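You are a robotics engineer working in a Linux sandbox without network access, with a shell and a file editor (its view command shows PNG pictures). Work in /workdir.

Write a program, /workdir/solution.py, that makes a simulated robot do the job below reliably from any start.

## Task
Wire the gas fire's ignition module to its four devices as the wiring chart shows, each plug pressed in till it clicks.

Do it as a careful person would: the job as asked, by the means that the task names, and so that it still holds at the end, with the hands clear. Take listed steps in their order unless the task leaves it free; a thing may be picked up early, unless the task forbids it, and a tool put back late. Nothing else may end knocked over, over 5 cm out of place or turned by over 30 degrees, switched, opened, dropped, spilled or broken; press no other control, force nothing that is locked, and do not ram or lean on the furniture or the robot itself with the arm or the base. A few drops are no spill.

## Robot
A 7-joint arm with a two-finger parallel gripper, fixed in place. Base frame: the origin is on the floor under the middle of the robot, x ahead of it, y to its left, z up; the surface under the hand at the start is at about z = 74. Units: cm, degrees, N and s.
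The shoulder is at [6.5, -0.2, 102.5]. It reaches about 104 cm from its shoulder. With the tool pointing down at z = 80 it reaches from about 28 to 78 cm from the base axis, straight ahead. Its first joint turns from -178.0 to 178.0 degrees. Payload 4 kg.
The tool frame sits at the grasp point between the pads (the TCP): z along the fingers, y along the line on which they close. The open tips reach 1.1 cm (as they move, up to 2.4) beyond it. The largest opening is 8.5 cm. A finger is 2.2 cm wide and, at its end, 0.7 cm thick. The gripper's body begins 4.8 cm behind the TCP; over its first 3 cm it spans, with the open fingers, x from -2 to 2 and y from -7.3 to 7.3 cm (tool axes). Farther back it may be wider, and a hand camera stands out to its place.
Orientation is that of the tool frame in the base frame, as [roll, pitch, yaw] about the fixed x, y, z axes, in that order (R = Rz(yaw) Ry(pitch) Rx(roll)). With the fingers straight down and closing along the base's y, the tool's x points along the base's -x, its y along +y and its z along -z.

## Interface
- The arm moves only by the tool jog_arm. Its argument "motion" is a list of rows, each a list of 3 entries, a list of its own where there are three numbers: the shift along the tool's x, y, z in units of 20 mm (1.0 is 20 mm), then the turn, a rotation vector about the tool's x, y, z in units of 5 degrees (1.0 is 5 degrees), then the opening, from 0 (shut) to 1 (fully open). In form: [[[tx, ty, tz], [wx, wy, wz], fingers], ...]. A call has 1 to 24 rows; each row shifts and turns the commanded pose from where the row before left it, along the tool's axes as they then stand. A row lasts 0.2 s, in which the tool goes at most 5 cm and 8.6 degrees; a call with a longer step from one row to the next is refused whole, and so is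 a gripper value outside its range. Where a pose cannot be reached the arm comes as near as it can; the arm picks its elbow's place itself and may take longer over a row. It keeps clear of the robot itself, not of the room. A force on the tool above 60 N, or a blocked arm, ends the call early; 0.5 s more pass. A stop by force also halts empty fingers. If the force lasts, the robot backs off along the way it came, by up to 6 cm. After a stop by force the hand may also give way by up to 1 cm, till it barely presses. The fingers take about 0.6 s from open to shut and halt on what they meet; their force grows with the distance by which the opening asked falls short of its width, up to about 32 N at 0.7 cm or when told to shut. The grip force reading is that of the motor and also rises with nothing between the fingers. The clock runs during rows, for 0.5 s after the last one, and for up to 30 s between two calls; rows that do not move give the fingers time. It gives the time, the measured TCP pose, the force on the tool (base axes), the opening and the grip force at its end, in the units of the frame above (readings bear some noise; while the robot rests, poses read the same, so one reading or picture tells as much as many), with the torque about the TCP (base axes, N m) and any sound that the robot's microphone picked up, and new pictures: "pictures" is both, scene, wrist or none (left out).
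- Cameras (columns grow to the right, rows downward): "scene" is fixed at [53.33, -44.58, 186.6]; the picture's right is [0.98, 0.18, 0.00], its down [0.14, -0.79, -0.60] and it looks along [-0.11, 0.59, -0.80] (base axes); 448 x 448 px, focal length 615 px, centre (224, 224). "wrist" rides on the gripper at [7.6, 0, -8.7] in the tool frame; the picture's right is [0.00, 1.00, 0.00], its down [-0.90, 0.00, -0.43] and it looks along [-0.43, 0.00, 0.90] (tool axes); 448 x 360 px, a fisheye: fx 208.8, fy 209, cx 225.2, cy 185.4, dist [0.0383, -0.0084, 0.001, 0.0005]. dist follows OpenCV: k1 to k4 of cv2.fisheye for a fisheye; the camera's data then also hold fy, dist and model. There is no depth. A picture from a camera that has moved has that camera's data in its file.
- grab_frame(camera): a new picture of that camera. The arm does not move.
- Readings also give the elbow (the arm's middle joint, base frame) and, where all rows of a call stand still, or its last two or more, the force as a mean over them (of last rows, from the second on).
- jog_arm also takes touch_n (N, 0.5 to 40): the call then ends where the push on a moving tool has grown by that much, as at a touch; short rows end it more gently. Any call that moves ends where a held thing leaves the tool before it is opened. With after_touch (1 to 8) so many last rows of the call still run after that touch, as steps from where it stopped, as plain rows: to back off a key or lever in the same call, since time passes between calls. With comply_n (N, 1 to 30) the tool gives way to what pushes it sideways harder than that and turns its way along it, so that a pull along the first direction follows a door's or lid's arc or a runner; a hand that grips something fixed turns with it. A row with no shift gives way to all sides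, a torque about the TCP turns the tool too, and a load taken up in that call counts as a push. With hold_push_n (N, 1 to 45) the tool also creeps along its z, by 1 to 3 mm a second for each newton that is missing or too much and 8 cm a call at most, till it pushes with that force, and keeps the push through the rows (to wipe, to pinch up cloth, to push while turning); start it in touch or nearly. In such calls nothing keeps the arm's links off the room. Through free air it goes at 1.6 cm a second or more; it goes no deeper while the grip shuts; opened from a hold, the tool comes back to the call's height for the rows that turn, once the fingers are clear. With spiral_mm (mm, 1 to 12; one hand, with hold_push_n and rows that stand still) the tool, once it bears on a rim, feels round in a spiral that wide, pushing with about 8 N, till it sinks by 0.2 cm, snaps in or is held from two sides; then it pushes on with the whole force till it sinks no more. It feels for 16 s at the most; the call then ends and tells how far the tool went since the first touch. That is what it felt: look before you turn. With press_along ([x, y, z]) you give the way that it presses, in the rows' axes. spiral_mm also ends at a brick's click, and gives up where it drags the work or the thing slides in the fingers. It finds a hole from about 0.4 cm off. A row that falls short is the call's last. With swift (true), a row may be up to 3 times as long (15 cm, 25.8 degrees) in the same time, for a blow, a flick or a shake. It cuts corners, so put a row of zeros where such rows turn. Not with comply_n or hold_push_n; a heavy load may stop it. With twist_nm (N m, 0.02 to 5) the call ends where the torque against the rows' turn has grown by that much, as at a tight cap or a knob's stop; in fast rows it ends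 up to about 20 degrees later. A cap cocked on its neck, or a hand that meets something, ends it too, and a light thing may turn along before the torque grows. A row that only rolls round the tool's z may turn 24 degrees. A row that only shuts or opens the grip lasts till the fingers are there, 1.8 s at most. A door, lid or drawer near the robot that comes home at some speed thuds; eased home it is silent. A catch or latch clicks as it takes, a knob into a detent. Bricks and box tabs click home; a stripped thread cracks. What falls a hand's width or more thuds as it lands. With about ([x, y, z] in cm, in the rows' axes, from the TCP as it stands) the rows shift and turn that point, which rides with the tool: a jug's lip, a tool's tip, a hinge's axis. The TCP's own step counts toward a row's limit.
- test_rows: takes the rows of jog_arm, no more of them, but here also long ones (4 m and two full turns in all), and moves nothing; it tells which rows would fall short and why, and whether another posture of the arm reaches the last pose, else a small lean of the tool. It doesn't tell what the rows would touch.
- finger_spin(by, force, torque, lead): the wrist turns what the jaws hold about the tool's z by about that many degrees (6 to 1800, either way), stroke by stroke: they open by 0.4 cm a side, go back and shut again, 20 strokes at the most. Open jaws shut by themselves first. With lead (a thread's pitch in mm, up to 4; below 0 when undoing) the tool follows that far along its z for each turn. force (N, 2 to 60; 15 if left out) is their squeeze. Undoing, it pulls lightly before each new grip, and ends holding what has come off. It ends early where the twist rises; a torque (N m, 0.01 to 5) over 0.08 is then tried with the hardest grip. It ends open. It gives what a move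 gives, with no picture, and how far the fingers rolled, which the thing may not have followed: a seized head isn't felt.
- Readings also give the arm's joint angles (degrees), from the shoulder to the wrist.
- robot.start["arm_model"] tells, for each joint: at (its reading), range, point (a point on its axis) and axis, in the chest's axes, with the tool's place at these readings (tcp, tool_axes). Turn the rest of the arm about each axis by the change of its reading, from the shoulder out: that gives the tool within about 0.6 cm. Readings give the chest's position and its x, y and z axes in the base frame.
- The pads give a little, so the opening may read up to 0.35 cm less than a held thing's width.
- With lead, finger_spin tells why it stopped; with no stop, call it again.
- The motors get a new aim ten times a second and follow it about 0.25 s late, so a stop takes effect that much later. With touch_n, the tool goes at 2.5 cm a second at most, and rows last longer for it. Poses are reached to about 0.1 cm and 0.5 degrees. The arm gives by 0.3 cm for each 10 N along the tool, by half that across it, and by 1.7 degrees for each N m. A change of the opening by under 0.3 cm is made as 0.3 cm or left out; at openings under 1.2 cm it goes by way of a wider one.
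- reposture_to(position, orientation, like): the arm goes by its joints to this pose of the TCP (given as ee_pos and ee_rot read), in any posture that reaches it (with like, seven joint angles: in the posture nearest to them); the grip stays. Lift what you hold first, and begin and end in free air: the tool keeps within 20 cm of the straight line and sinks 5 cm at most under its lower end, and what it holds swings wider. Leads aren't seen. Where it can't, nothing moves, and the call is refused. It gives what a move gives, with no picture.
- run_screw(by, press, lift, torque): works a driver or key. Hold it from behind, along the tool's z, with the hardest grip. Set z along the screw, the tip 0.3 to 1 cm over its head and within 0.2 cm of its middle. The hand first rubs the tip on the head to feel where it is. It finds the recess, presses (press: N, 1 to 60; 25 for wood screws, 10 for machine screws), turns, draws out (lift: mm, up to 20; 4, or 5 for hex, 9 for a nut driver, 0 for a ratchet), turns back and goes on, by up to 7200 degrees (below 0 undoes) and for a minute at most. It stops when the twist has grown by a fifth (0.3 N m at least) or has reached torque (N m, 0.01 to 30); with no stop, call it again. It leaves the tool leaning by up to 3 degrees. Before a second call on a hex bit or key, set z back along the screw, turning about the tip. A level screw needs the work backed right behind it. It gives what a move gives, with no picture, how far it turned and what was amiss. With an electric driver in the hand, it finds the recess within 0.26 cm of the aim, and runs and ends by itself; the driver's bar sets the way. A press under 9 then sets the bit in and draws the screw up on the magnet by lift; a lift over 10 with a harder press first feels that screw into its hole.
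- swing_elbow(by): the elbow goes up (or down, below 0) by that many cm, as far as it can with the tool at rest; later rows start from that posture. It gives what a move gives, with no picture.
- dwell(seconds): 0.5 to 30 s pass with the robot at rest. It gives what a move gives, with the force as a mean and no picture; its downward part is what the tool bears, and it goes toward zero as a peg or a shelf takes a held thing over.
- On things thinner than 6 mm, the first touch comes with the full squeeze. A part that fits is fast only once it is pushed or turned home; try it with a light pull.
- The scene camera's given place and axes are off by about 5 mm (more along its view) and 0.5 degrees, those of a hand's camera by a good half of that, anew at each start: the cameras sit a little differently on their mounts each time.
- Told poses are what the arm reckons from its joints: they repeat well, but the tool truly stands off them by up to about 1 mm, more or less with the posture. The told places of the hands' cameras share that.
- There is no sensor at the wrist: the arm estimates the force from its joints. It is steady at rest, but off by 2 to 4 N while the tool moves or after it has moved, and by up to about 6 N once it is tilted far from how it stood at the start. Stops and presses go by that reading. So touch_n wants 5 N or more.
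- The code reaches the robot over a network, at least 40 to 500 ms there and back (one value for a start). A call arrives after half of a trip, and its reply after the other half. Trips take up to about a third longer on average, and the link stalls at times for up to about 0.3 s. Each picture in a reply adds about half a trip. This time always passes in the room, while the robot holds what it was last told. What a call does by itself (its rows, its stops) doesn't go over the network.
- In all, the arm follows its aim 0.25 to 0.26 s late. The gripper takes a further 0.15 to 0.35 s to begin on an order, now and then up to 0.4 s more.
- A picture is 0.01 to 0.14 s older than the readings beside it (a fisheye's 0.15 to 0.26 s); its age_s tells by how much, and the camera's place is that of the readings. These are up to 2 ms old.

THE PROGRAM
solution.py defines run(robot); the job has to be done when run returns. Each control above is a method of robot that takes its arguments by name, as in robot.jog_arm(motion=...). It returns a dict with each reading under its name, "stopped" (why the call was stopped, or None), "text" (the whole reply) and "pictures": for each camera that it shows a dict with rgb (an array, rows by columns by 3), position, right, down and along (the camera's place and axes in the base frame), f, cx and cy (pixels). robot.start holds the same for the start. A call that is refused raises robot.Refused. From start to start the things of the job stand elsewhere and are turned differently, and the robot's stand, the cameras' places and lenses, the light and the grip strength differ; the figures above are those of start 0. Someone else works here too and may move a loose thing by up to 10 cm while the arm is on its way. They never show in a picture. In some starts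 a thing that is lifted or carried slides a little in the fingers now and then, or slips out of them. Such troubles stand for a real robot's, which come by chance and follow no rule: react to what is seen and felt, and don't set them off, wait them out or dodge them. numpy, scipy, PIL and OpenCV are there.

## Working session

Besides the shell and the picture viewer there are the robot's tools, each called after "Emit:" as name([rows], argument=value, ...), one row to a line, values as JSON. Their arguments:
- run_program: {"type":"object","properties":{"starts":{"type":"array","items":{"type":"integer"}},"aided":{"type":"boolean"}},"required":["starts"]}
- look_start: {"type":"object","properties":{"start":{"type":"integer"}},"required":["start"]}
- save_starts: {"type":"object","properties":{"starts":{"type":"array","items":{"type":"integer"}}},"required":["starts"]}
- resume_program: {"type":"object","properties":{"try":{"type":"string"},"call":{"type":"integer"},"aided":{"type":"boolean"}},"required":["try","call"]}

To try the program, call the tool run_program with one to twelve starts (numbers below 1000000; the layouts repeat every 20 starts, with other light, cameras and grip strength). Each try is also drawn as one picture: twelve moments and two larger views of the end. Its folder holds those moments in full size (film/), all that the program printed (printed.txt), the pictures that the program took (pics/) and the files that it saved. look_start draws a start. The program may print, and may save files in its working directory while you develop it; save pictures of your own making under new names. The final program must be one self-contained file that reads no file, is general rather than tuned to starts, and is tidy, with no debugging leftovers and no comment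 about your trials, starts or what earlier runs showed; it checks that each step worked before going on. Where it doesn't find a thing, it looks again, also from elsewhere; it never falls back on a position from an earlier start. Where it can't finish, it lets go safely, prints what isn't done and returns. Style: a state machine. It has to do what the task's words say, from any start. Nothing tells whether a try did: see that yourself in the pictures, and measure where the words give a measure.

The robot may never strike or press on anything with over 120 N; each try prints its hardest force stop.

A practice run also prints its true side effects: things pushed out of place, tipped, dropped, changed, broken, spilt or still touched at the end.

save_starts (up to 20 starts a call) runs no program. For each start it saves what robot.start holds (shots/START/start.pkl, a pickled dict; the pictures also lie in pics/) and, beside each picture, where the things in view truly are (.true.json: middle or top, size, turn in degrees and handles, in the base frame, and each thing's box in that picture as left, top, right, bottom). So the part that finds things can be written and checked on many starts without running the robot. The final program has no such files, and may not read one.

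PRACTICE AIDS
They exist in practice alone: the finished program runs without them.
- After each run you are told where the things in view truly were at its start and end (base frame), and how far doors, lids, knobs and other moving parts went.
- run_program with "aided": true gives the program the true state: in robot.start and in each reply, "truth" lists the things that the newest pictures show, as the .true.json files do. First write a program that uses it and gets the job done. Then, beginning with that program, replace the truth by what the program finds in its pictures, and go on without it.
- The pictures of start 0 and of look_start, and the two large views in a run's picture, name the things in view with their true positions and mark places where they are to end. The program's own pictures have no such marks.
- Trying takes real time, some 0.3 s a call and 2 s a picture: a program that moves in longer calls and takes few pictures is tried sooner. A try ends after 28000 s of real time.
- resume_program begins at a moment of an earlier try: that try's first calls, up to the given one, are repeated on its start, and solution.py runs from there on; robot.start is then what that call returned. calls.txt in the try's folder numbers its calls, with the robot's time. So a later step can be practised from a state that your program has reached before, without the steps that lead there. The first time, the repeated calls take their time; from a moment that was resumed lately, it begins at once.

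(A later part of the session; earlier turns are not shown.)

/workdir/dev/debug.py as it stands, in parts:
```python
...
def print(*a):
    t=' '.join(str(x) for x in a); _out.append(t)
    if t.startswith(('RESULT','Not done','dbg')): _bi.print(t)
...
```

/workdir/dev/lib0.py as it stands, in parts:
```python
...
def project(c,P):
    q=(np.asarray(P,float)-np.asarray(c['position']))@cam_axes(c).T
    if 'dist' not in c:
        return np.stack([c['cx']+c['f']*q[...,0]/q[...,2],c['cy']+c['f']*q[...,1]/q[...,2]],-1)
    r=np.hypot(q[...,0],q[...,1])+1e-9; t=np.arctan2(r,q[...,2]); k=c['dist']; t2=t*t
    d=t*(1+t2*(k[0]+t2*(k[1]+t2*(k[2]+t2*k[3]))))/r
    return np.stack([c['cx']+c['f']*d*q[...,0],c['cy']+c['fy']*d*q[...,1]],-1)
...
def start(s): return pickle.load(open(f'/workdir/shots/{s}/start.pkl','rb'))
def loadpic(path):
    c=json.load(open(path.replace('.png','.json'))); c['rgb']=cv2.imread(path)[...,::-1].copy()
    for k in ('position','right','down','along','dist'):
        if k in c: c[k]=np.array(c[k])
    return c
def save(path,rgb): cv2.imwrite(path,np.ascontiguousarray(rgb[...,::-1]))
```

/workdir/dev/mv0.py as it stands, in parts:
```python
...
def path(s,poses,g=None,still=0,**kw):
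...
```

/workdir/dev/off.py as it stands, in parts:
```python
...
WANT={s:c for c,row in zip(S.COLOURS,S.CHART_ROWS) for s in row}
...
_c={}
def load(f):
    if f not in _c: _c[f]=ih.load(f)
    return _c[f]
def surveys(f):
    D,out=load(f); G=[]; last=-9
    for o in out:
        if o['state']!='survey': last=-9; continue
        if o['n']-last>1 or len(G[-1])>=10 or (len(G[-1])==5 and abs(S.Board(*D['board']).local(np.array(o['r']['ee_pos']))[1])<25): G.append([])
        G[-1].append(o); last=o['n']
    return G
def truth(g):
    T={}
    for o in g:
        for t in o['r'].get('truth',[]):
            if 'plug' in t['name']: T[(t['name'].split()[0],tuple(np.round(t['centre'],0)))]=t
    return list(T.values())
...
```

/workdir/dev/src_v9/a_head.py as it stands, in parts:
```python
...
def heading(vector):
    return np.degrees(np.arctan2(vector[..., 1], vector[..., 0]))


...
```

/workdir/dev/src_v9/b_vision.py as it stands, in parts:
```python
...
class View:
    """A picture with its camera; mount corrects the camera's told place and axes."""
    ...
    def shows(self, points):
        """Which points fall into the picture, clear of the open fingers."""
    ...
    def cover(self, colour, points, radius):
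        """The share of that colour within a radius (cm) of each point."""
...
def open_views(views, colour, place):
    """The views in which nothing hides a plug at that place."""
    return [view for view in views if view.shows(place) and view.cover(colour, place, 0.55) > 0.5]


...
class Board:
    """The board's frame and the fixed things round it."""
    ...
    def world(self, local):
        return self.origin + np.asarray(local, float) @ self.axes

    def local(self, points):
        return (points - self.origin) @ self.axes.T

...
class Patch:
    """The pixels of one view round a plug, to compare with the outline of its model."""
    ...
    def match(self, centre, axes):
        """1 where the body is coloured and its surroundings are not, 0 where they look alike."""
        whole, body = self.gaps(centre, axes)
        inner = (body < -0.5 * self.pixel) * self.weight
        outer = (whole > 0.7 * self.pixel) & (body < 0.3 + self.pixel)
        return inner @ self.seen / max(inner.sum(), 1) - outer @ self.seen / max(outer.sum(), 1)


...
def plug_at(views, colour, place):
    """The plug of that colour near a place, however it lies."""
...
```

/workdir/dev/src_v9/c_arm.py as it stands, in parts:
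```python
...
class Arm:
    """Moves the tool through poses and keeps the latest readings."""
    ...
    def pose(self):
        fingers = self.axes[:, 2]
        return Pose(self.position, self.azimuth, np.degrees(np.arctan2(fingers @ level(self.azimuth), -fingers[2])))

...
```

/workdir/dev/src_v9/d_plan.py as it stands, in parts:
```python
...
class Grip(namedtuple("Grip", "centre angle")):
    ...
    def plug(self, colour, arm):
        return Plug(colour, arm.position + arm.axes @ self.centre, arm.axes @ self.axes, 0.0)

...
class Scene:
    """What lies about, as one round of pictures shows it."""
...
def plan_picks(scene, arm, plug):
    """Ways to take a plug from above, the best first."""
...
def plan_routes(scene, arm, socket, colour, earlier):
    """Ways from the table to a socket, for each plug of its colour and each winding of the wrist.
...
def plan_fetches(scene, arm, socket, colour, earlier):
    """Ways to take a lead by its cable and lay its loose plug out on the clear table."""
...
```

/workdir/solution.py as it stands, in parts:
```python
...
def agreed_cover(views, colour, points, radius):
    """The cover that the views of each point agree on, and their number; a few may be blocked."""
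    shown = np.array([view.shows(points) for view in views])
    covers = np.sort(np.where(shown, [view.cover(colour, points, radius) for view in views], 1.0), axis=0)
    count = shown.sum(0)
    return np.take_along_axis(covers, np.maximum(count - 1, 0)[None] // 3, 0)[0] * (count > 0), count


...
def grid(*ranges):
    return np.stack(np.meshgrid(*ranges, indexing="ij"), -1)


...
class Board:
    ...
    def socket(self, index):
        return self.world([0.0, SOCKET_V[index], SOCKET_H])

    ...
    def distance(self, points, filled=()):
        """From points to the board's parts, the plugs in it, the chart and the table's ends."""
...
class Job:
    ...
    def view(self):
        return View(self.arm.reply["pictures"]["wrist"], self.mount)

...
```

View /workdir/v/a.png

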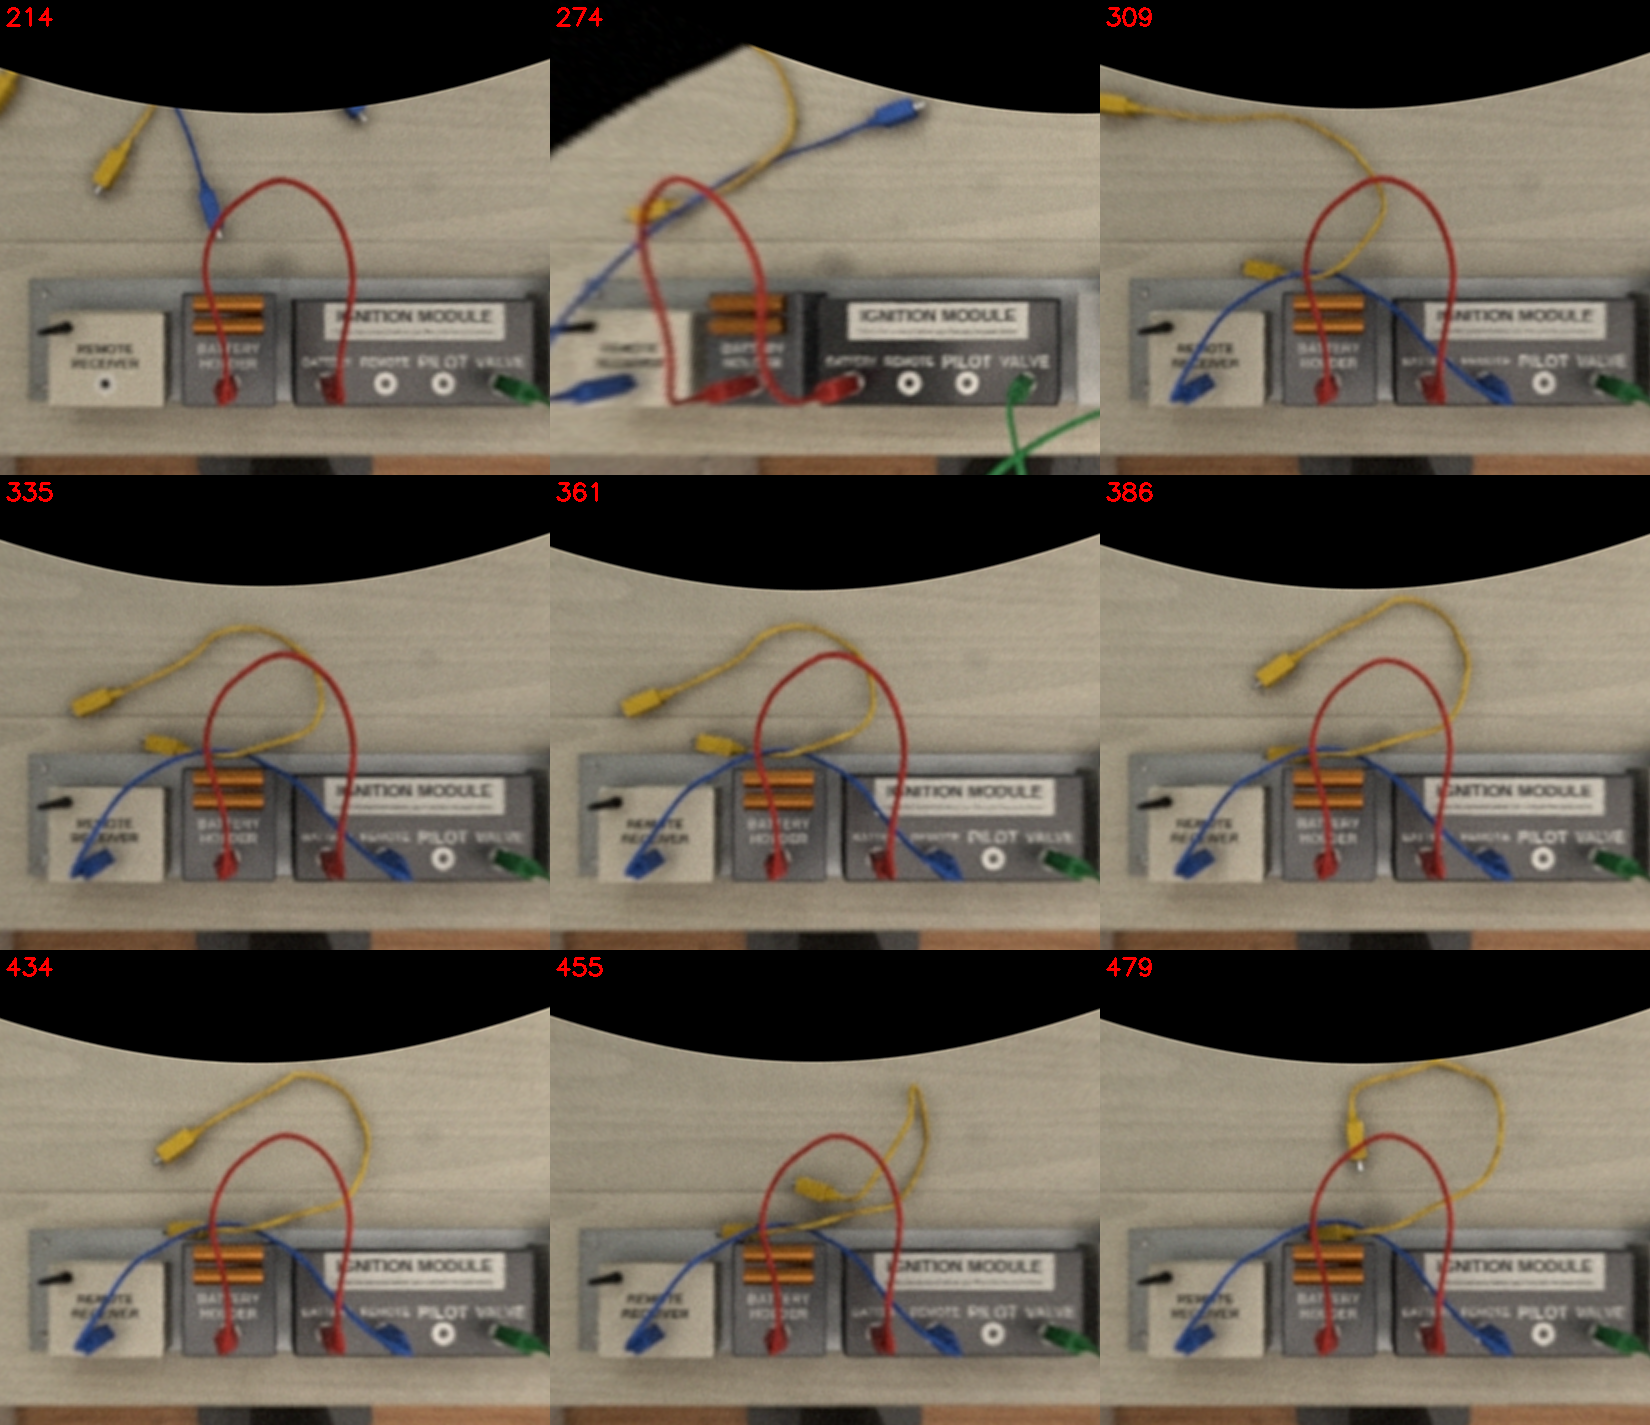

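```bash
cd /workdir && cat dev/off.py | head -60; cat > dev/an137b.py <<'EOF'
import sys,glob,pickle; sys.path.insert(0,'/workdir/dev'); sys.path.insert(0,'/workdir')
import lib0,numpy as np,cv2,solution as S
np.set_printoptions(precision=1,suppress=True)
board=S.Board(*[31.298, -4.953, 74.001, -0.063]); mount=np.array([-0.16568, -0.10955, 0.0481, -0.0018, -0.00263, -0.00119])
fs=sorted(glob.glob('/workdir/runs/031_start137/pics/*_wrist.png'))
def views(a,b): return [S.View(lib0.loadpic(f),mount) for f in fs if a<=int(f[-13:-10])<=b]
class R: start=lib0.start(17)
arm=S.Arm(R)
filled={6:'green',5:'green',1:'red',2:'red',0:'blue',3:'blue'}; leans={k:0. for k in filled}
for a,b in ((306,310),(311,321),(331,335),(337,347),(357,361),(363,373),(382,386),(388,397),(398,408),(409,418),(419,429),(431,440),(451,455),(456,466),(474,479)):
    sc=S.Scene(views(a,b),board,filled,leans)
    print(a,b,[(board.local(p.centre),round(S.heading(p.direction)),round(p.dip),round(p.match,2),len(S.plan_picks(sc,arm,p))) for p in sc.plugs])
    for k in (7,4):
        print('   ',k,[(board.local(r.plug.centre),r.flip,round(r.cost,1)) for r in S.plan_routes(sc,arm,k,'yellow',[])])
    print('    fetch',sorted([(round(r.cost,1),board.local(r.pick.pose.p).round(0).tolist()) for r in S.plan_fetches(sc,arm,7,'yellow',[])])[:3],flush=True)
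EOF
python3 dev/an137b.py
```

```text
import sys,time,pickle; sys.path.insert(0,'/workdir/dev')
import ih,cv2,numpy as np; S=ih.S
WANT={s:c for c,row in zip(S.COLOURS,S.CHART_ROWS) for s in row}
class R:
    def __init__(s,k): s.start=pickle.load(open(f'/workdir/shots/{k%20}/start.pkl','rb'))
def arm(f): return S.Arm(R(int(f.split('start')[1])))
_c={}
def load(f):
    if f not in _c: _c[f]=ih.load(f)
    return _c[f]
def surveys(f):
    D,out=load(f); G=[]; last=-9
    for o in out:
        if o['state']!='survey': last=-9; continue
        if o['n']-last>1 or len(G[-1])>=10 or (len(G[-1])==5 and abs(S.Board(*D['board']).local(np.array(o['r']['ee_pos']))[1])<25): G.append([])
        G[-1].append(o); last=o['n']
    return G
def truth(g):
    T={}
    for o in g:
        for t in o['r'].get('truth',[]):
            if 'plug' in t['name']: T[(t['name'].split()[0],tuple(np.round(t['centre'],0)))]=t
    return list(T.values())
def scene(f,n):
    D,out=load(f); b=S.Board(*D['board']); g=next(g for g in surveys(f) if g[0]['n']>=n)
    views=[S.View(o['pic'],D['mount']) for o in g]; T=truth(g)
    filled={s:c for s,c in WANT.items() if any(np.linalg.norm(t['centre']-b.socket(s)-1.5*S.UP)<.5 for t in T)}
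    return S.Scene(views,b,filled,{k:b.azimuth+120*np.sign(S.SOCKET_V[k])*(1 if k in(0,1,6,7) else -1) for k in filled}),T
306 310 [(array([21.6, 31.2,  0.5]), 83, -1, np.float64(0.93), 48), (array([ 8.4, 18.9,  1.2]), 83, 39, np.float64(0.8), 34)]
    7 [(array([21.6, 31.2,  0.5]), 0, np.float64(12.6)), (array([21.6, 31.2,  0.5]), 180, np.float64(47.0)), (array([ 8.4, 18.9,  1.2]), 0, np.float64(29.0)), (array([ 8.4, 18.9,  1.2]), 180, np.float64(12.6))]
    4 [(array([21.6, 31.2,  0.5]), 0, np.float64(21.1)), (array([21.6, 31.2,  0.5]), 180, np.float64(49.3)), (array([ 8.4, 18.9,  1.2]), 0, np.float64(38.9)), (array([ 8.4, 18.9,  1.2]), 180, np.float64(22.0))]
    fetch [(np.float64(3.5), [21.0, 19.0, 3.0]), (np.float64(3.5), [21.0, 21.0, 3.0]), (np.float64(3.6), [21.0, 17.0, 3.0])]
311 321 [(array([21.6, 31.1,  0.7]), 82, 0, np.float64(0.91), 60)]
    7 [(array([21.6, 31.1,  0.7]), 0, np.float64(19.5)), (array([21.6, 31.1,  0.7]), 180, np.float64(14.8))]
    4 [(array([21.6, 31.1,  0.7]), 0, np.float64(33.6)), (array([21.6, 31.1,  0.7]), 180, np.float64(23.3))]
    fetch [(np.float64(3.5), [21.0, 19.0, 3.0]), (np.float64(3.5), [21.0, 20.0, 3.0]), (np.float64(3.5), [21.0, 22.0, 3.0])]
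331 335 [(array([11.8, 24.5,  0.6]), 113, 0, np.float64(0.9), 48), (array([ 8.4, 18.8,  1.2]), 83, 36, np.float64(0.76), 32)]
    7 [(array([11.8, 24.5,  0.6]), 0, np.float64(15.1)), (array([11.8, 24.5,  0.6]), 180, np.float64(41.3)), (array([ 8.4, 18.8,  1.2]), 0, np.float64(32.2)), (array([ 8.4, 18.8,  1.2]), 180, np.float64(12.4))]
    4 [(array([11.8, 24.5,  0.6]), 0, np.float64(22.9)), (array([11.8, 24.5,  0.6]), 180, np.float64(43.8)), (array([ 8.4, 18.8,  1.2]), 0, np.float64(42.9)), (array([ 8.4, 18.8,  1.2]), 180, np.float64(20.3))]
    fetch [(np.float64(3.2), [16.0, 16.0, 3.0]), (np.float64(3.3), [14.0, 19.0, 3.0]), (np.float64(3.3), [14.0, 20.0, 3.0])]
337 347 [(array([11.8, 24.5,  0.6]), 113, -1, np.float64(0.87), 48), (array([ 8.4, 18.8,  1.2]), 79, 36, np.float64(0.66), 34)]
    7 [(array([11.8, 24.5,  0.6]), 0, np.float64(15.1)), (array([11.8, 24.5,  0.6]), 180, np.float64(41.4)), (array([ 8.4, 18.8,  1.2]), 0, np.float64(32.1)), (array([ 8.4, 18.8,  1.2]), 180, np.float64(12.6))]
    4 [(array([11.8, 24.5,  0.6]), 0, np.float64(22.9)), (array([11.8, 24.5,  0.6]), 180, np.float64(43.9)), (array([ 8.4, 18.8,  1.2]), 0, np.float64(43.0)), (array([ 8.4, 18.8,  1.2]), 180, np.float64(20.5))]
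    fetch [(np.float64(3.2), [16.0, 16.0, 3.0]), (np.float64(3.3), [14.0, 19.0, 3.0]), (np.float64(3.3), [15.0, 18.0, 3.0])]
357 361 [(array([11.8, 24.5,  0.5]), 113, -1, np.float64(0.89), 48), (array([ 8.4, 18.7,  1. ]), 82, 25, np.float64(0.82), 6)]
    7 [(array([11.8, 24.5,  0.5]), 0, np.float64(15.3)), (array([11.8, 24.5,  0.5]), 180, np.float64(41.2)), (array([ 8.4, 18.7,  1. ]), 0, np.float64(33.0)), (array([ 8.4, 18.7,  1. ]), 180, np.float64(12.9))]
    4 [(array([11.8, 24.5,  0.5]), 0, np.float64(23.2)), (array([11.8, 24.5,  0.5]), 180, np.float64(43.8)), (array([ 8.4, 18.7,  1. ]), 0, np.float64(44.0)), (array([ 8.4, 18.7,  1. ]), 180, np.float64(20.9))]
    fetch [(np.float64(3.2), [16.0, 16.0, 3.0]), (np.float64(3.3), [14.0, 19.0, 3.0]), (np.float64(3.3), [15.0, 17.0, 3.0])]
363 373 [(array([ 8.4, 18.6,  1. ]), 80, 27, np.float64(0.64), 18)]
    7 [(array([ 8.4, 18.6,  1. ]), 0, np.float64(20.0)), (array([ 8.4, 18.6,  1. ]), 180, np.float64(46.0))]
    4 [(array([ 8.4, 18.6,  1. ]), 0, np.float64(34.4)), (array([ 8.4, 18.6,  1. ]), 180, np.float64(40.7))]
    fetch [(np.float64(3.2), [14.0, 7.0, 3.0]), (np.float64(3.4), [13.0, 6.0, 3.0]), (np.float64(3.6), [16.0, 8.0, 3.0])]
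382 386 []
    7 []
    4 []
    fetch []
388 397 []
    7 []
    4 []
    fetch []
398 408 []
    7 []
    4 []
    fetch []
409 418 []
    7 []
    4 []
    fetch []
419 429 []
    7 []
    4 []
    fetch []
431 440 [(array([14.4, 17.9,  0.6]), 125, 0, np.float64(0.56), 60)]
    7 [(array([14.4, 17.9,  0.6]), 0, np.float64(22.4)), (array([14.4, 17.9,  0.6]), 180, np.float64(6.5))]
    4 [(array([14.4, 17.9,  0.6]), 0, np.float64(26.5)), (array([14.4, 17.9,  0.6]), 180, np.float64(21.2))]
    fetch [(np.float64(3.5), [19.0, 10.0, 3.0]), (np.float64(3.7), [20.0, 8.0, 3.0]), (np.float64(3.8), [20.0, 6.0, 3.0])]
451 455 [(array([10.7, 10.9,  1.3]), 67, 35, np.float64(0.74), 60)]
    7 [(array([10.7, 10.9,  1.3]), 0, np.float64(14.1)), (array([10.7, 10.9,  1.3]), 180, np.float64(32.7))]
    4 [(array([10.7, 10.9,  1.3]), 0, np.float64(30.4)), (array([10.7, 10.9,  1.3]), 180, np.float64(37.9))]
    fetch [(np.float64(2.7), [16.0, 4.0, 6.0]), (np.float64(2.8), [18.0, 4.0, 6.0]), (np.float64(3.0), [14.0, 5.0, 7.0])]
456 466 [(array([10.7, 10.9,  1.4]), 67, 35, np.float64(0.73), 60)]
    7 [(array([10.7, 10.9,  1.4]), 0, np.float64(13.9)), (array([10.7, 10.9,  1.4]), 180, np.float64(32.5))]
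    4 [(array([10.7, 10.9,  1.4]), 0, np.float64(30.1)), (array([10.7, 10.9,  1.4]), 180, np.float64(37.8))]
    fetch [(np.float64(2.7), [15.0, 2.0, 3.0]), (np.float64(2.7), [16.0, 2.0, 3.0]), (np.float64(2.8), [13.0, 2.0, 3.0])]
474 479 [(array([14.8, 11.6,  0.6]), -173, -1, np.float64(0.67), 60)]
    7 [(array([14.8, 11.6,  0.6]), -180, np.float64(24.3)), (array([14.8, 11.6,  0.6]), 180, np.float64(4.2))]
    4 [(array([14.8, 11.6,  0.6]), -180, np.float64(31.7)), (array([14.8, 11.6,  0.6]), 180, np.float64(18.3))]
    fetch [(np.float64(3.5), [20.0, 6.0, 4.0]), (np.float64(3.6), [20.0, 8.0, 3.0]), (np.float64(3.6), [21.0, 4.0, 3.0])]
```

```bash
cd /workdir && cat > dev/an137c.py <<'EOF'
import sys,glob,pickle; sys.path.insert(0,'/workdir/dev'); sys.path.insert(0,'/workdir')
import lib0,numpy as np,cv2,solution as S
np.set_printoptions(precision=2,suppress=True)
board=S.Board(*[31.298, -4.953, 74.001, -0.063]); mount=np.array([-0.16568, -0.10955, 0.0481, -0.0018, -0.00263, -0.00119])
fs=sorted(glob.glob('/workdir/runs/031_start137/pics/*_wrist.png'))
def views(a,b): return [S.View(lib0.loadpic(f),mount) for f in fs if a<=int(f[-13:-10])<=b]
rows=[]
for a,b,pl in ((363,373,[11.8,24.5,.6]),(382,386,[14.4,17.9,.6]),(388,397,[14.4,17.9,.6]),(431,440,[14.4,17.9,.6])):
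    V=views(a,b); place=board.world(pl)
    print([(int(v.shows(place)),round(float(v.cover('yellow',place,.55)),2)) for v in V])
    O=S.open_views(V,'yellow',place)
    p=S.plug_at(O,'yellow',place)
    print(board.local(p.centre),S.heading(p.direction),p.dip,np.array([S.Patch(v,p,.9).match(p.centre,p.axes) for v in O]))
    ims=[]
    for v in V:
        x,y=np.clip(v.project(place),-100,600)
        im=cv2.getRectSubPix(v.rgb,(50,50),(float(x),float(y))); ims.append(cv2.resize(im,None,fx=3,fy=3,interpolation=cv2.INTER_CUBIC))
    while len(ims)<10: ims.append(ims[0]*0)
    rows.append(np.hstack(ims))
lib0.save('/workdir/v/a.png',np.vstack(rows))
EOF
python3 dev/an137c.py
```

```text
[(1, 0.99), (1, 0.99), (1, 0.72), (1, 0.31), (1, 0.99), (0, 1.0), (1, 0.97), (0, 0.0), (0, 0.0), (0, 1.0)]
[11.79 24.51  0.54] 113.20955062953155 1.0287299082448376 [0.9  0.92 0.5  0.92 0.87]
[(1, 0.96), (1, 0.98), (1, 0.99), (1, 0.78), (1, 1.0)]
[14.37 17.92  0.48] 125.29894885377568 1.1318707014243283 [0.9  0.92 0.92 0.53 0.93]
[(1, 0.95), (1, 0.99), (1, 0.99), (1, 0.77), (1, 1.0), (0, 0.0), (1, 0.98), (0, 0.0), (0, 0.0), (0, 1.0)]
[14.39 17.87  0.62] 125.32798568915292 0.231391411143459 [0.89 0.92 0.92 0.51 0.93 0.88]
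[(1, 0.99), (1, 0.98), (1, 0.96), (1, 1.0), (1, 0.8), (0, 0.0), (0, 0.0), (1, 0.99), (0, 0.0), (0, 1.0)]
[14.38 17.87  0.56] 125.49171268870961 -0.05762191774468161 [0.92 0.91 0.89 0.93 0.56 0.88]
```

View /workdir/v/a.png

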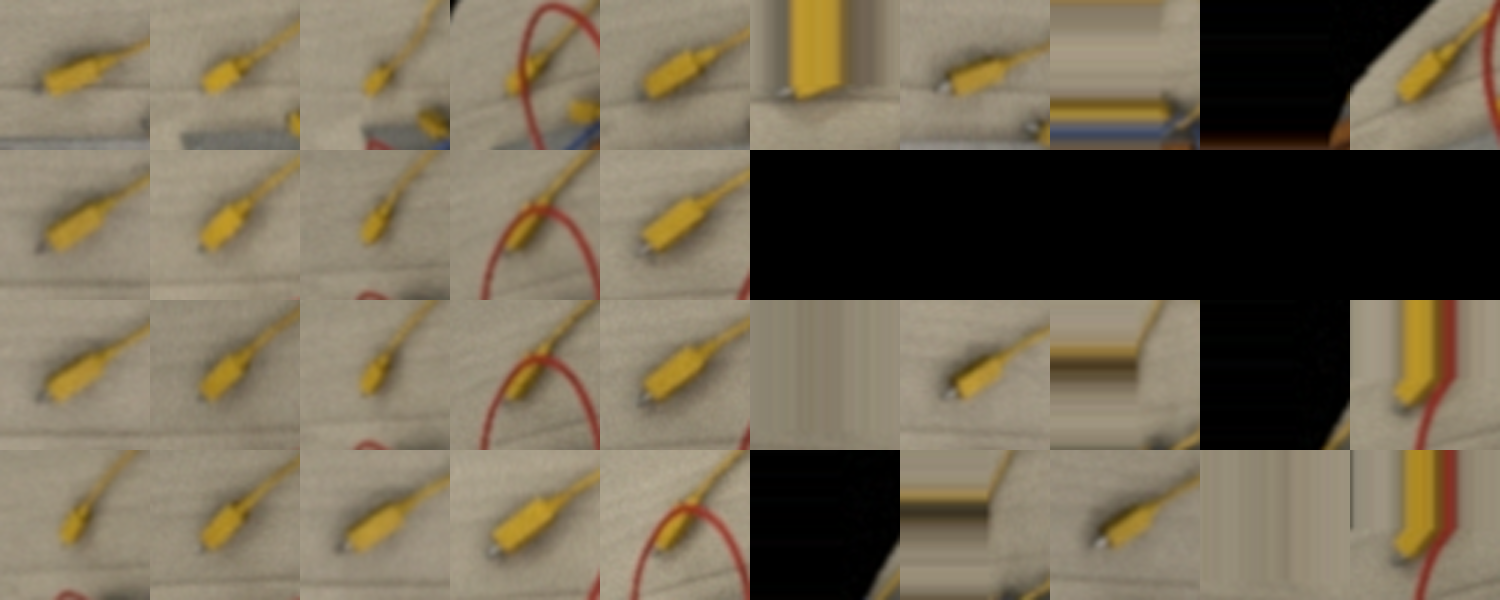

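```bash
cd /workdir && ls runs/*/log.pkl | wc -l; ls runs/*/log.pkl | sed 's/runs.//;s/_start.*//' | uniq -c | tr '\n' ' '; cat dev/ih.py; cat dev/debug.py; cat dev/pre.py; ls dev; du -sh runs; df -h . | tail -1
```

```text
66
      1 008       2 009       6 013       2 014      12 017       1 019       1 020      12 021      12 022      12 023       1 024       1 025       1 028       1 029       1 030 import sys,pickle,glob,cv2,numpy as np
sys.path.insert(0,'/workdir'); sys.path.insert(0,'/workdir/dev')
import solution as S, lib0
np.set_printoptions(precision=2,suppress=True,linewidth=200)
def load(run):
    d=glob.glob(f'/workdir/runs/{run:03d}_*')[0] if isinstance(run,int) else '/workdir/runs/'+run
    D=pickle.load(open(d+'/log.pkl','rb'))
    files=sorted(glob.glob(d+'/pics/*_wrist.png'))
    pics=[(f,lib0.loadpic(f)) for f in files]
    out=[];k=1
    for n,name,state,kw,r,p in D['log']:
        if 'wrist' in p:
            c=[i for i in range(k,len(pics)) if np.allclose(pics[i][1]['position'],p['wrist']['position'],atol=.011)]
            if not c: continue
            k=c[0]+1
            pic=dict(p['wrist'],rgb=pics[c[0]][1]['rgb'])
            out.append(dict(n=n,state=state,r=r,pic=pic,file=pics[c[0]][0][-13:-10]))
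    return D,out
def tool(r): return np.array(r['ee_pos']),S.Rotation.from_euler('xyz',r['ee_rot'],degrees=True).as_matrix()
if __name__=='__main__':
    D,out=load(8); ims=[]
    for o in out:
        if o['state']!='lean_back': continue
        p,A=tool(o['r']); v=S.View(o['pic'],D['mount'])
        t=min([t for t in o['r']['truth'] if 'plug' in t['name']],key=lambda t:np.linalg.norm(t['centre']-p-3*A[:,2]))
        col=t['name'].split()[0]; d=S._tdir(t)
        g=S.Plug(col,np.array([*t['centre'][:2],74.65]),S.plug_axes(S.heading(d),0),0)
        g=S.fit_plug([v],g,shift=(1,.3,.002),turn=(5,.05,.05),margin=1.3)
        K=7; crop=lambda im:cv2.resize(im[165:265,205:245],None,fx=K,fy=K,interpolation=cv2.INTER_NEAREST)
        a=crop((255*(v.rgb[...,::-1]/255.)**.7).astype(np.uint8)); b=crop(np.dstack([(255*v.mask(col)).astype(np.uint8)]*3))
        C=S.grid([-1,1],[-1,1],[-1,1]).reshape(-1,3)*S.BODY_HALF
        px=(v.project(g.centre+C@g.axes.T)+.5-[205,165])*K
        for im in (a,b):
            for i in range(8):
                for j in range(i):
                    if (C[i]!=C[j]).sum()==1: cv2.line(im,tuple(px[i].astype(int)),tuple(px[j].astype(int)),(255,0,255),1)
            for s in (S.PIN_TIP,S.SLEEVE_END): cv2.circle(im,tuple(((v.project(g.along(s))+.5-[205,165])*K).astype(int)),3,(255,0,255),-1)
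        ims.append(np.vstack([a,b])); print(o['file'],g.centre-t['centre'])
    cv2.imwrite('/workdir/v/a.png',np.hstack(ims[:7]))


# ================= dev only
import pickle as _pk, time as _tm, builtins as _bi
_out=[]
def print(*a):
    t=' '.join(str(x) for x in a); _out.append(t)
    if t.startswith(('RESULT','Not done','dbg')): _bi.print(t)
np.set_printoptions(precision=2, suppress=True, linewidth=200)
class _Log:
    def __init__(s, robot):
        s._r=robot; s.start=robot.start; s.Refused=robot.Refused; s.n=0; s.truth=robot.start.get('truth',[]); s.log=[]; s.state=''
    def __getattr__(s,name):
        f=getattr(s._r,name)
        def call(**kw):
            s.n+=1
            try: r=f(**kw)
            except s.Refused as e: print('      #%d REFUSED %s %s'%(s.n,name,str(e)[:150])); raise
            if r.get('truth'): s.truth=r['truth']
            s.log.append((s.n,name,s.state,{k:v for k,v in kw.items()},{k:v for k,v in r.items() if k!='pictures'},{c:{k:v for k,v in p.items() if k!='rgb'} for c,p in r.get('pictures',{}).items()}))
            if name=='reposture_to': print('      #%d repo'%s.n,np.round(r['joint angles']).astype(int))
            if name=='test_rows':
                if 'row' in str(r.get('would fall short','')): print('      #%d test: %s'%(s.n,r['text'][:140]))
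            elif 'ee_pos' in r:
                if r['stopped'] and s.state not in('press','take') and (np.linalg.norm(r['contact_force'])>7 or kw.get('touch_n',99)>7):
                    s._r.grab_frame(camera='scene'); s._r.grab_frame(camera='wrist'); s.n+=2
                extra=[l for l in r['text'].split('\n') if l.split(':')[0] not in _KNOWN and not l.startswith('stops so far')]
                if VERBOSE or ((extra or r['stopped']) and not (s.state=='press' and all('heard: snap' in l or 'as much as was asked' in l for l in extra))):
                    print('      #%d %s t=%.0f p=%s F=%s w=%.2f J=%s %s'%(s.n,name[:4],r['time'],np.array(r['ee_pos']),np.array(r.get('mean force',r['contact_force'])),r['gripper_width'],np.round(r['joint angles']).astype(int),' | '.join(extra)[:220]))
            return r
        return call
_KNOWN=['time','ee_pos','ee_rot','contact_force','mean force','torque','gripper_width','grip_force','joint angles','elbow','chest position','chest axes',"joints allow a turn about the tool's z of",'pictures']
def _tdir(t):
    y,k=np.radians([t['yaw'],t['tilt']]); return np.array([np.sin(y)*np.sin(k),-np.cos(y)*np.sin(k),-np.cos(k)])
def _near(L,colour,c):
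    ts=[t for t in L.truth if t['name']==colour+' plug']
    return min(ts,key=lambda t:np.linalg.norm(t['centre']-c)) if ts else None
def _cmp(job,L,p):
    t=_near(L,p.colour,p.centre); s='%s %s az%.0f dip%.0f m%.2f'%(p.colour[0],job.board.local(p.centre),wrap(heading(p.direction)-job.board.azimuth),p.dip,p.match)
    if t: s+=' | err %s ang %.0f tilt %s'%(p.centre-t['centre'],np.degrees(np.arccos(np.clip(_tdir(t)@p.direction,-1,1))),t['tilt'])
    return s
def _after(job,L,name):
    b=job.board
    if name=='measure_board': print('  board',b.origin,round(b.azimuth,2),job.mount[:3],np.degrees(job.mount[3:]))
    if name=='survey':
        for p in job.scene.plugs:
            t=_near(L,p.colour,p.centre)
            if VERBOSE or (t and (np.linalg.norm(p.centre-t['centre'])>.35 or _tdir(t)@p.direction<.97)): print('   ',_cmp(job,L,p))
        for t in L.truth:
            if 'plug' in t['name']:
                q=b.local(np.array(t['centre']))
                seated=abs(q[0])<.4 and abs(q[2]-5)<.25 and t['tilt']<5
                if not seated and not any(np.linalg.norm(p.centre-t['centre'])<1 for p in job.scene.plugs): print('    MISSED',t['name'],q,t['yaw'],t['tilt'])
    if name=='survey':
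        print('    t=%.0f filled'%job.arm.reply['time'],sorted(job.filled),'loops',{c[0]:'%.0f/%.0f..%.0f'%(b.local(w)[:,2].max(),b.local(w)[:,0].min(),b.local(w)[:,0].max()) for c,w in job.scene.wired.items()},'h',[(t['name'][0],round(t['centre'][2]-79,1),t['tilt']) for t in L.truth if 'plug' in t['name'] and abs(b.local(np.array(t['centre']))[0])<.6 and t['tilt']<30 and (abs(t['centre'][2]-79)>.05 or t['tilt']>3)])
    if name=='fetch': print('  FETCH',job.route.socket,b.local(job.route.pick.pose.p),'tilt',job.route.pick.pose.tilt,'to',[b.local(p.p) for p in job.route.way],'cost %.1f'%job.route.cost,'w',job.arm.width)
    if name=='carry' and job.way_back:
        w=job.way_back[::-1]; print('    carry',[(b.local(p.point(job.grip.tip)).round().tolist(),round(p.azimuth-b.azimuth)) for p in w[1:]],'room/slack/drag',np.array(job.scene.sweep(job.arm,w,job.plug.colour)) if len(w)>1 else '','maxF',max(round(np.linalg.norm(r['contact_force'])) for n,_,st,_,r,_ in L.log if n>L.first and 'ee_pos' in r))
    if name=='approach' and job.pick is not None and job.seat is not None:
        r=job.route
        print('  SOCKET',r.socket,'try',job.tries[r.socket],_cmp(job,L,job.plug),'cost %.1f'%r.cost)
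        print('    pick tilt %.0f open %.1f cost %.1f az %.0f; seat %s az %.0f straight %.0f cost %.1f'%(job.pick.pose.tilt,job.pick.opening,job.pick.cost,job.pick.pose.azimuth-b.azimuth,b.local(job.seat.place)[:2],job.seat.azimuth-b.azimuth,(job.seat.straight or 0)-b.azimuth,job.seat.cost),'ASIDE '+job.plug.colour+' flip %d'%r.flip if r.aside else '')
    if name in('check_grip','aim'):
        a=job.arm; g=job.grip.plug(job.plug.colour,a); t=_near(L,job.plug.colour,g.centre)
        face=top_face(job.view(),g) if 'wrist' in a.reply.get('pictures',{}) else None
        print('    %s #%d: w %.2f reserve %.2f face %s'%(name,L.n,a.width,job.grip.reserve,face),('true off %s tilt %s'%(g.axes.T@(t['centre']-g.centre),t['tilt']) if t else ''),'lean %.0f'%(job.lean-b.azimuth) if name=='aim' else '')
    if name=='clear_socket' and L.n-L.first>3: print('    SWEPT',L.first,L.n)
    if name=='regrip' and job.tipped: print('    FLATTEN %.2f'%job.tipped,' '.join('%.2f/%.0f'%(r['ee_pos'][2]-74,r.get('mean force',r['contact_force'])[2]) for n,_,st,_,r,_ in L.log if n>L.first and 'ee_pos' in r))
    if name=='press':
        print('    press:',' '.join('%.2f/%.0f%s'%(job.board.socket(job.route.socket)[2]-(np.array(r['ee_pos'])+Rotation.from_euler('xyz',r['ee_rot'],degrees=True).apply(job.grip.tip))[2],r.get('mean force',r['contact_force'])[2],('!' if 'heard' in r['text'] else '')+('s' if r['stopped'] else '')) for n,_,st,_,r,_ in L.log if n>L.first and 'ee_pos' in r))
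def run(robot):
    import functools
    L=_Log(robot); job=Job(L); t0=_tm.time()
    def wrapstate(name):
        f=getattr(job,name)
        @functools.wraps(f)
        def g():
            L.state=name; L.first=L.n
            if VERBOSE or name in('survey','recover'): print('[%s] #%d'%(name,L.n))
            try: return f()
            finally:
                try: _after(job,L,name)
                except Exception as e: print('dbg',repr(e))
        setattr(job,name,g)
    for n in STATES:
        if hasattr(job,n): wrapstate(n)
    try:
        if 'PRE' in globals(): PRE(job)
        job.run()
        if job.board is not None:
            for t in L.truth:
                if 'plug' in t['name']: print('END',t['name'],job.board.local(np.array(t['centre'])),t['tilt'])
    finally:
        _pk.dump(dict(log=L.log,board=None if job.board is None else (*job.board.origin,job.board.azimuth),mount=job.mount),open('log.pkl','wb'))
        print('RESULT filled',len(job.filled),'tries',list(job.tries.values()),'real %.0f'%(_tm.time()-t0))
        open('dbg.txt','w').write('\n'.join(_out)+'\n')
STATES='find_board search_board measure_board read_chart survey choose approach take set_down lean_back regrip carry check_grip aim bring_back press let_go inspect recover finish fetch clear_socket leave'.split()
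def PRE(job): Job.MAX_TRIES=6
an137.py
an137b.py
an137c.py
boards.pkl
cal.py
cal103.txt
calls.py
cl.py
clear.pkl
cr.py
crop.py
debug.py
disp.py
e1.py
e2.py
e3.py
ends.py
final_v8.py
final_v9.py
gv.py
hgt.py
hgt2.py
ih.py
jt.py
lib0.py
mkpre.py
mkpre2.py
mks.py
mv0.py
odd.py
off.py
pl.py
pre.py
pre_r.py
pre_x.py
shape.py
sheet.py
snd.py
src_v1
src_v2
src_v3
src_v4
src_v5
src_v6
src_v7
src_v8
src_v9
st.py
sv.py
sw.py
sw2.py
sw3.py
sw4.py
t.py
t2.py
tf.py
tr.py
x1.py
x2.py
x3.py
x4.py
2.8G	runs
/dev/vda        252G  4.6G   77G   6% /
```

```bash
cd /workdir && cp solution.py dev/sol_v9_mod.py && cat > dev/cand.py <<'EOF'
import sys,glob,pickle,os; os.environ['OMP_NUM_THREADS']=os.environ['OPENBLAS_NUM_THREADS']='1'
sys.path.insert(0,'/workdir/dev')
import off,numpy as np,cv2; from off import S
cv2.setNumThreads(1)
def cands(views,board,colour,filled):
    local = S.grid(np.arange(-12, 40, 0.6), np.arange(-54, 54, 0.6), np.arange(0.65, 8, 0.6)).reshape(-1, 3)
    points = board.world(local)
    first = np.max([view.cover(colour, points, 0.55) * view.shows(points) for view in views], axis=0)
    points = points[first > 0.6]
    if not len(points): return
    score, count = S.agreed_cover(views, colour, points, 0.55)
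    score[(count < 2) | (board.distance(points, filled) < 0.2) & (board.local(points)[:, 0] < 10)] = 0
    for _ in range(5):
        if not score.size or score.max() < 0.6: break
        near = np.linalg.norm(points - points[score.argmax()], axis=1) < 2.2
        weight = np.where(near, np.maximum(score - 0.55, 0), 0) ** 2
        place = weight @ points / weight.sum(); top=score.max()
        score[near] = 0
        O=S.open_views(views, colour, place)
        if len(O) < 2: continue
        p = S.plug_at(O, colour, place)
        if any(np.linalg.norm(p.centre-board.socket(k)-1.5*S.UP)<1.2 for k in filled): continue
        yield dict(plug=tuple(p),m=[S.Patch(v,p,.9).match(p.centre,p.axes) for v in O],shown=sum(bool(v.shows(place)) for v in views),top=top)
def job(f):
    res=[]
    try:
        D,out=off.load(f); b=S.Board(*D['board'])
        for g in off.surveys(f):
            views=[S.View(o['pic'],D['mount']) for o in g]; T=off.truth(g)
            if not T or len(g)<5: continue
            filled={s:c for s,c in off.WANT.items() if any(np.linalg.norm(t['centre']-b.socket(s)-1.5*S.UP)<.5 for t in T)}
            for c in S.COLOURS:
                if list(filled.values()).count(c)==2: continue
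                last=[t for t in T if t['name'].startswith(c) and not any(np.linalg.norm(t['centre']-b.socket(s)-1.5*S.UP)<.6 for s in filled)]
                res.append(dict(run=f,n=g[0]['n'],nv=len(g),colour=c,board=D['board'],truth=last,cands=list(cands(views,b,c,filled))))
    except Exception as e: print(f,repr(e))
    off._c.clear(); print(f,len(res),flush=True)
    return res
if __name__=='__main__':
    import multiprocessing as mp
    fs=[f.split('/')[-2] for r in ('017','021','022','023') for f in sorted(glob.glob(f'/workdir/runs/{r}_*/log.pkl'))]
    with mp.Pool(2) as P: R=sum(P.map(job,fs,1),[])
    pickle.dump(R,open('/workdir/dev/cand.pkl','wb'))
EOF
time python3 dev/cand.py 2>&1 | tail -50 | tr '\n' ';'
```

```text
Still running in the background as job /tmp/bash_jobs.1000/398257a37874 (pid 10246).
```

```bash
cd /workdir && cat /tmp/bash_jobs.1000/398257a37874/stdout | cut -c1-1500; cat > dev/cand2.py <<'EOF'
import pickle,numpy as np,sys
sys.path.insert(0,'/workdir'); import solution as S
np.set_printoptions(precision=2,suppress=True,linewidth=200)
R=pickle.load(open('/workdir/dev/cand.pkl','rb'))
rules={'min.55':lambda m:min(m)>.55,
 'third.55':lambda m:sorted(m)[len(m)//3]>.55,
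 'third.65':lambda m:sorted(m)[len(m)//3]>.65 or min(m)>.55,
 'third.72':lambda m:sorted(m)[len(m)//3]>.72 or min(m)>.55,
 'mean.6':lambda m:np.mean(m)>.6,'mean.65':lambda m:np.mean(m)>.65,'mean.7':lambda m:np.mean(m)>.7}
for name,rule in rules.items():
    tp=fp=fn=0
    for r in R:
        P=[]
        for c in r['cands']:
            if rule(c['m']) and all(np.linalg.norm(c['plug'][1]-q['plug'][1])>1.2 for q in P): P.append(c)
        P=sorted(P,key=lambda c:-np.mean(c['m']))[:2]
        T=[np.array(t['centre']) for t in r['truth']]
        for c in P:
            if T and min(np.linalg.norm(c['plug'][1]-t) for t in T)<1.0: tp+=1
            else: fp+=1
        fn+=sum(all(np.linalg.norm(c['plug'][1]-t)>=1.0 for c in P) for t in T)
    print(name,tp,fp,fn)
print('false candidates / weak true ones')
for r in R:
    b=S.Board(*r['board'])
    for c in r['cands']:
        d=min([np.linalg.norm(c['plug'][1]-np.array(t['centre'])) for t in r['truth']] or [99])
        if (d>=1 and np.mean(c['m'])>.45) or (d<1 and min(c['m'])<.6): print('TRUE ' if d<1 else 'false',r['run'],r['n'],r['colour'],b.local(c['plug'][1]).round(0),'d %.1f'%d,np.sort(c['m']),'mean %.2f'%np.mean(c['m']),c['shown'])
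EOF
python3 dev/cand2.py
```

```text
017_start10 20;017_start0 22;017_start11 20;017_start12 20;017_start14 20;017_start2 20;017_start3 20;017_start5 24;017_start6 33;017_start7 31;017_start9 23;017_start8 26;021_start13 26;021_start1 26;021_start15 27;021_start16 31;021_start18 29;021_start17 40;021_start25 34;021_start19 29;021_start26 29;021_start28 37;021_start34 27;021_start4 26;022_start20 26;022_start22 26;022_start23 26;022_start27 26;022_start29 24;022_start30 27;022_start31 24;022_start32 36;022_start46 31;022_start48 32;022_start57 32;022_start58 26;023_start41 26;023_start44 26;023_start45 30;023_start54 26;023_start53 52;023_start55 31;023_start56 38;023_start59 29;023_start66 29;023_start68 28;023_start72 33;023_start77 32;
min.55 2408 1 40
third.55 2418 3 30
third.65 2412 2 36
third.72 2411 2 37
mean.6 2420 3 28
mean.65 2418 1 30
mean.7 2415 0 33
false candidates / weak true ones
false 017_start11 128 red [-1. 13.  7.] d 16.6 [0.35 0.52 0.62] mean 0.50 4
false 017_start2 134 red [-4. 11.  7.] d 25.2 [0.45 0.51 0.65] mean 0.54 4
TRUE  017_start5 181 blue [-3.  6.  3.] d 0.2 [0.53 0.82 0.96] mean 0.77 4
false 017_start5 181 blue [2. 4. 6.] d 6.3 [0.33 0.41 0.44 0.65] mean 0.46 4
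false 017_start5 181 blue [ 7. -0.  3.] d 11.7 [0.33 0.34 0.43 0.58 0.68] mean 0.47 5
false 017_start5 216 blue [7. 8. 4.] d 11.6 [0.48 0.67 0.67 0.73] mean 0.64 5
false 017_start5 216 blue [-0.  4.  3.] d 4.4 [0.58 0.59 0.66] mean 0.61 4
TRUE  017_start5 221 blue [-4.  5.  1.] d 0.1 [0.51 0.68 0.73 0.75 0.8  0.86 0.93 0.95 0.96] mean 0.80 9
false 017_start5 221 blue [7. 8. 4.] d 11.6 [0.42 0.45 0.46 0.47 0.56 0.62 0.63 0.66] mean 0.53 9
false 017_start5 242 blue [7. 7. 3.] d 12.2 [0.44 0.56 0.65 0.69] mean 0.58 5
false 017_start5 242 blue [ 1. 22.  6.] d 17.8 [0.42 0.73 0.73 0.86] mean 0.68 5
false 017_start7 140 red [3. 8. 4.] d 14.5 [0.43 0.54 0.54] mean 0.50 4
TRUE  021_start16 234 blue [13. 12.  1.] d 0.2 [0.55 0.95 0.95] mean 0.82 5
TRUE  021_start16 234 blue [13. 12.  1.] d 0.0 [0.59 0.7  0.92 0.97] mean 0.79 5
TRUE  021_start16 251 blue [12. 15.  1.] d 0.2 [0.56 0.68 0.95 0.96 0.98] mean 0.82 5
TRUE  021_start17 332 yellow [ 7. 10.  2.] d 0.2 [0.53 0.79 0.89] mean 0.73 4
TRUE  021_start17 344 yellow [ 7. 10.  2.] d 0.1 [0.54 0.63 0.74 0.76 0.95] mean 0.73 5
TRUE  021_start17 349 yellow [ 7. 10.  2.] d 0.1 [0.51 0.6  0.72 0.76 0.95] mean 0.71 5
TRUE  021_start17 349 yellow [ 8. 10.  2.] d 0.1 [0.52 0.6  0.73 0.95] mean 0.70 5
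TRUE  021_start17 369 yellow [ 7. 10.  3.] d 0.1 [0.41 0.61 0.61 0.95] mean 0.64 5
false 021_start17 409 yellow [ 2. -6.  6.] d 15.4 [0.5  0.51 0.56] mean 0.52 4
TRUE  021_start17 414 yellow [7. 8. 2.] d 0.6 [0.5  0.71 0.94] mean 0.71 4
false 021_start17 414 yellow [ 2. -8.  6.] d 17.9 [0.33 0.54 0.54 0.58] mean 0.50 4
TRUE  021_start18 356 yellow [7. 7. 2.] d 0.5 [0.42 0.62 0.63 0.79] mean 0.62 5
TRUE  021_start18 361 yellow [7. 8. 2.] d 0.3 [0.43 0.59 0.62 0.64] mean 0.57 5
false 021_start18 366 yellow [7. 7. 3.] d 1.6 [0.42 0.49 0.52] mean 0.47 4
TRUE  021_start28 228 blue [13. 15.  1.] d 0.1 [0.52 0.53 0.88 0.9  0.93] mean 0.75 5
false 022_start32 243 red [ 6. 10.  5.] d 21.0 [0.4  0.46 0.49 0.54] mean 0.47 5
TRUE  022_start57 142 blue [13. 15.  1.] d 0.2 [0.56 0.59 0.73 0.8  0.87] mean 0.71 5
TRUE  022_start57 297 yellow [ 7. 18.  2.] d 0.2 [0.44 0.57 0.81 0.9 ] mean 0.68 5
TRUE  022_start57 312 yellow [ 7. 18.  2.] d 0.2 [0.5  0.55 0.81 0.92] mean 0.69 5
TRUE  022_start57 361 yellow [7. 8. 1.] d 0.7 [0.4  0.47 0.7 ] mean 0.52 4
false 023_start45 195 red [ 0. 13.  6.] d 24.2 [0.49 0.57 0.76] mean 0.61 4
false 023_start45 262 blue [ 3. 16.  8.] d 23.8 [0.4  0.43 0.57] mean 0.47 4
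TRUE  023_start53 175 red [ 18. -14.   1.] d 0.2 [0.6  0.71 0.76 0.93] mean 0.75 5
TRUE  023_start59 62 red [ 13. -12.   1.] d 0.3 [0.32 0.53 0.86 0.89 0.93] mean 0.71 5
TRUE  023_start68 134 blue [13. 15.  0.] d 0.6 [0.45 0.48 0.51 0.59 0.72] mean 0.55 5
TRUE  023_start68 150 blue [14. 15.  0.] d 0.9 [0.41 0.48 0.48 0.62 0.71] mean 0.54 5
TRUE  023_start77 212 blue [13. 15.  1.] d 0.2 [0.58 0.63 0.74 0.86 0.89] mean 0.74 5
TRUE  023_start77 355 yellow [ 6. 20.  1.] d 0.1 [0.46 0.76 0.81 0.92] mean 0.74 5
```

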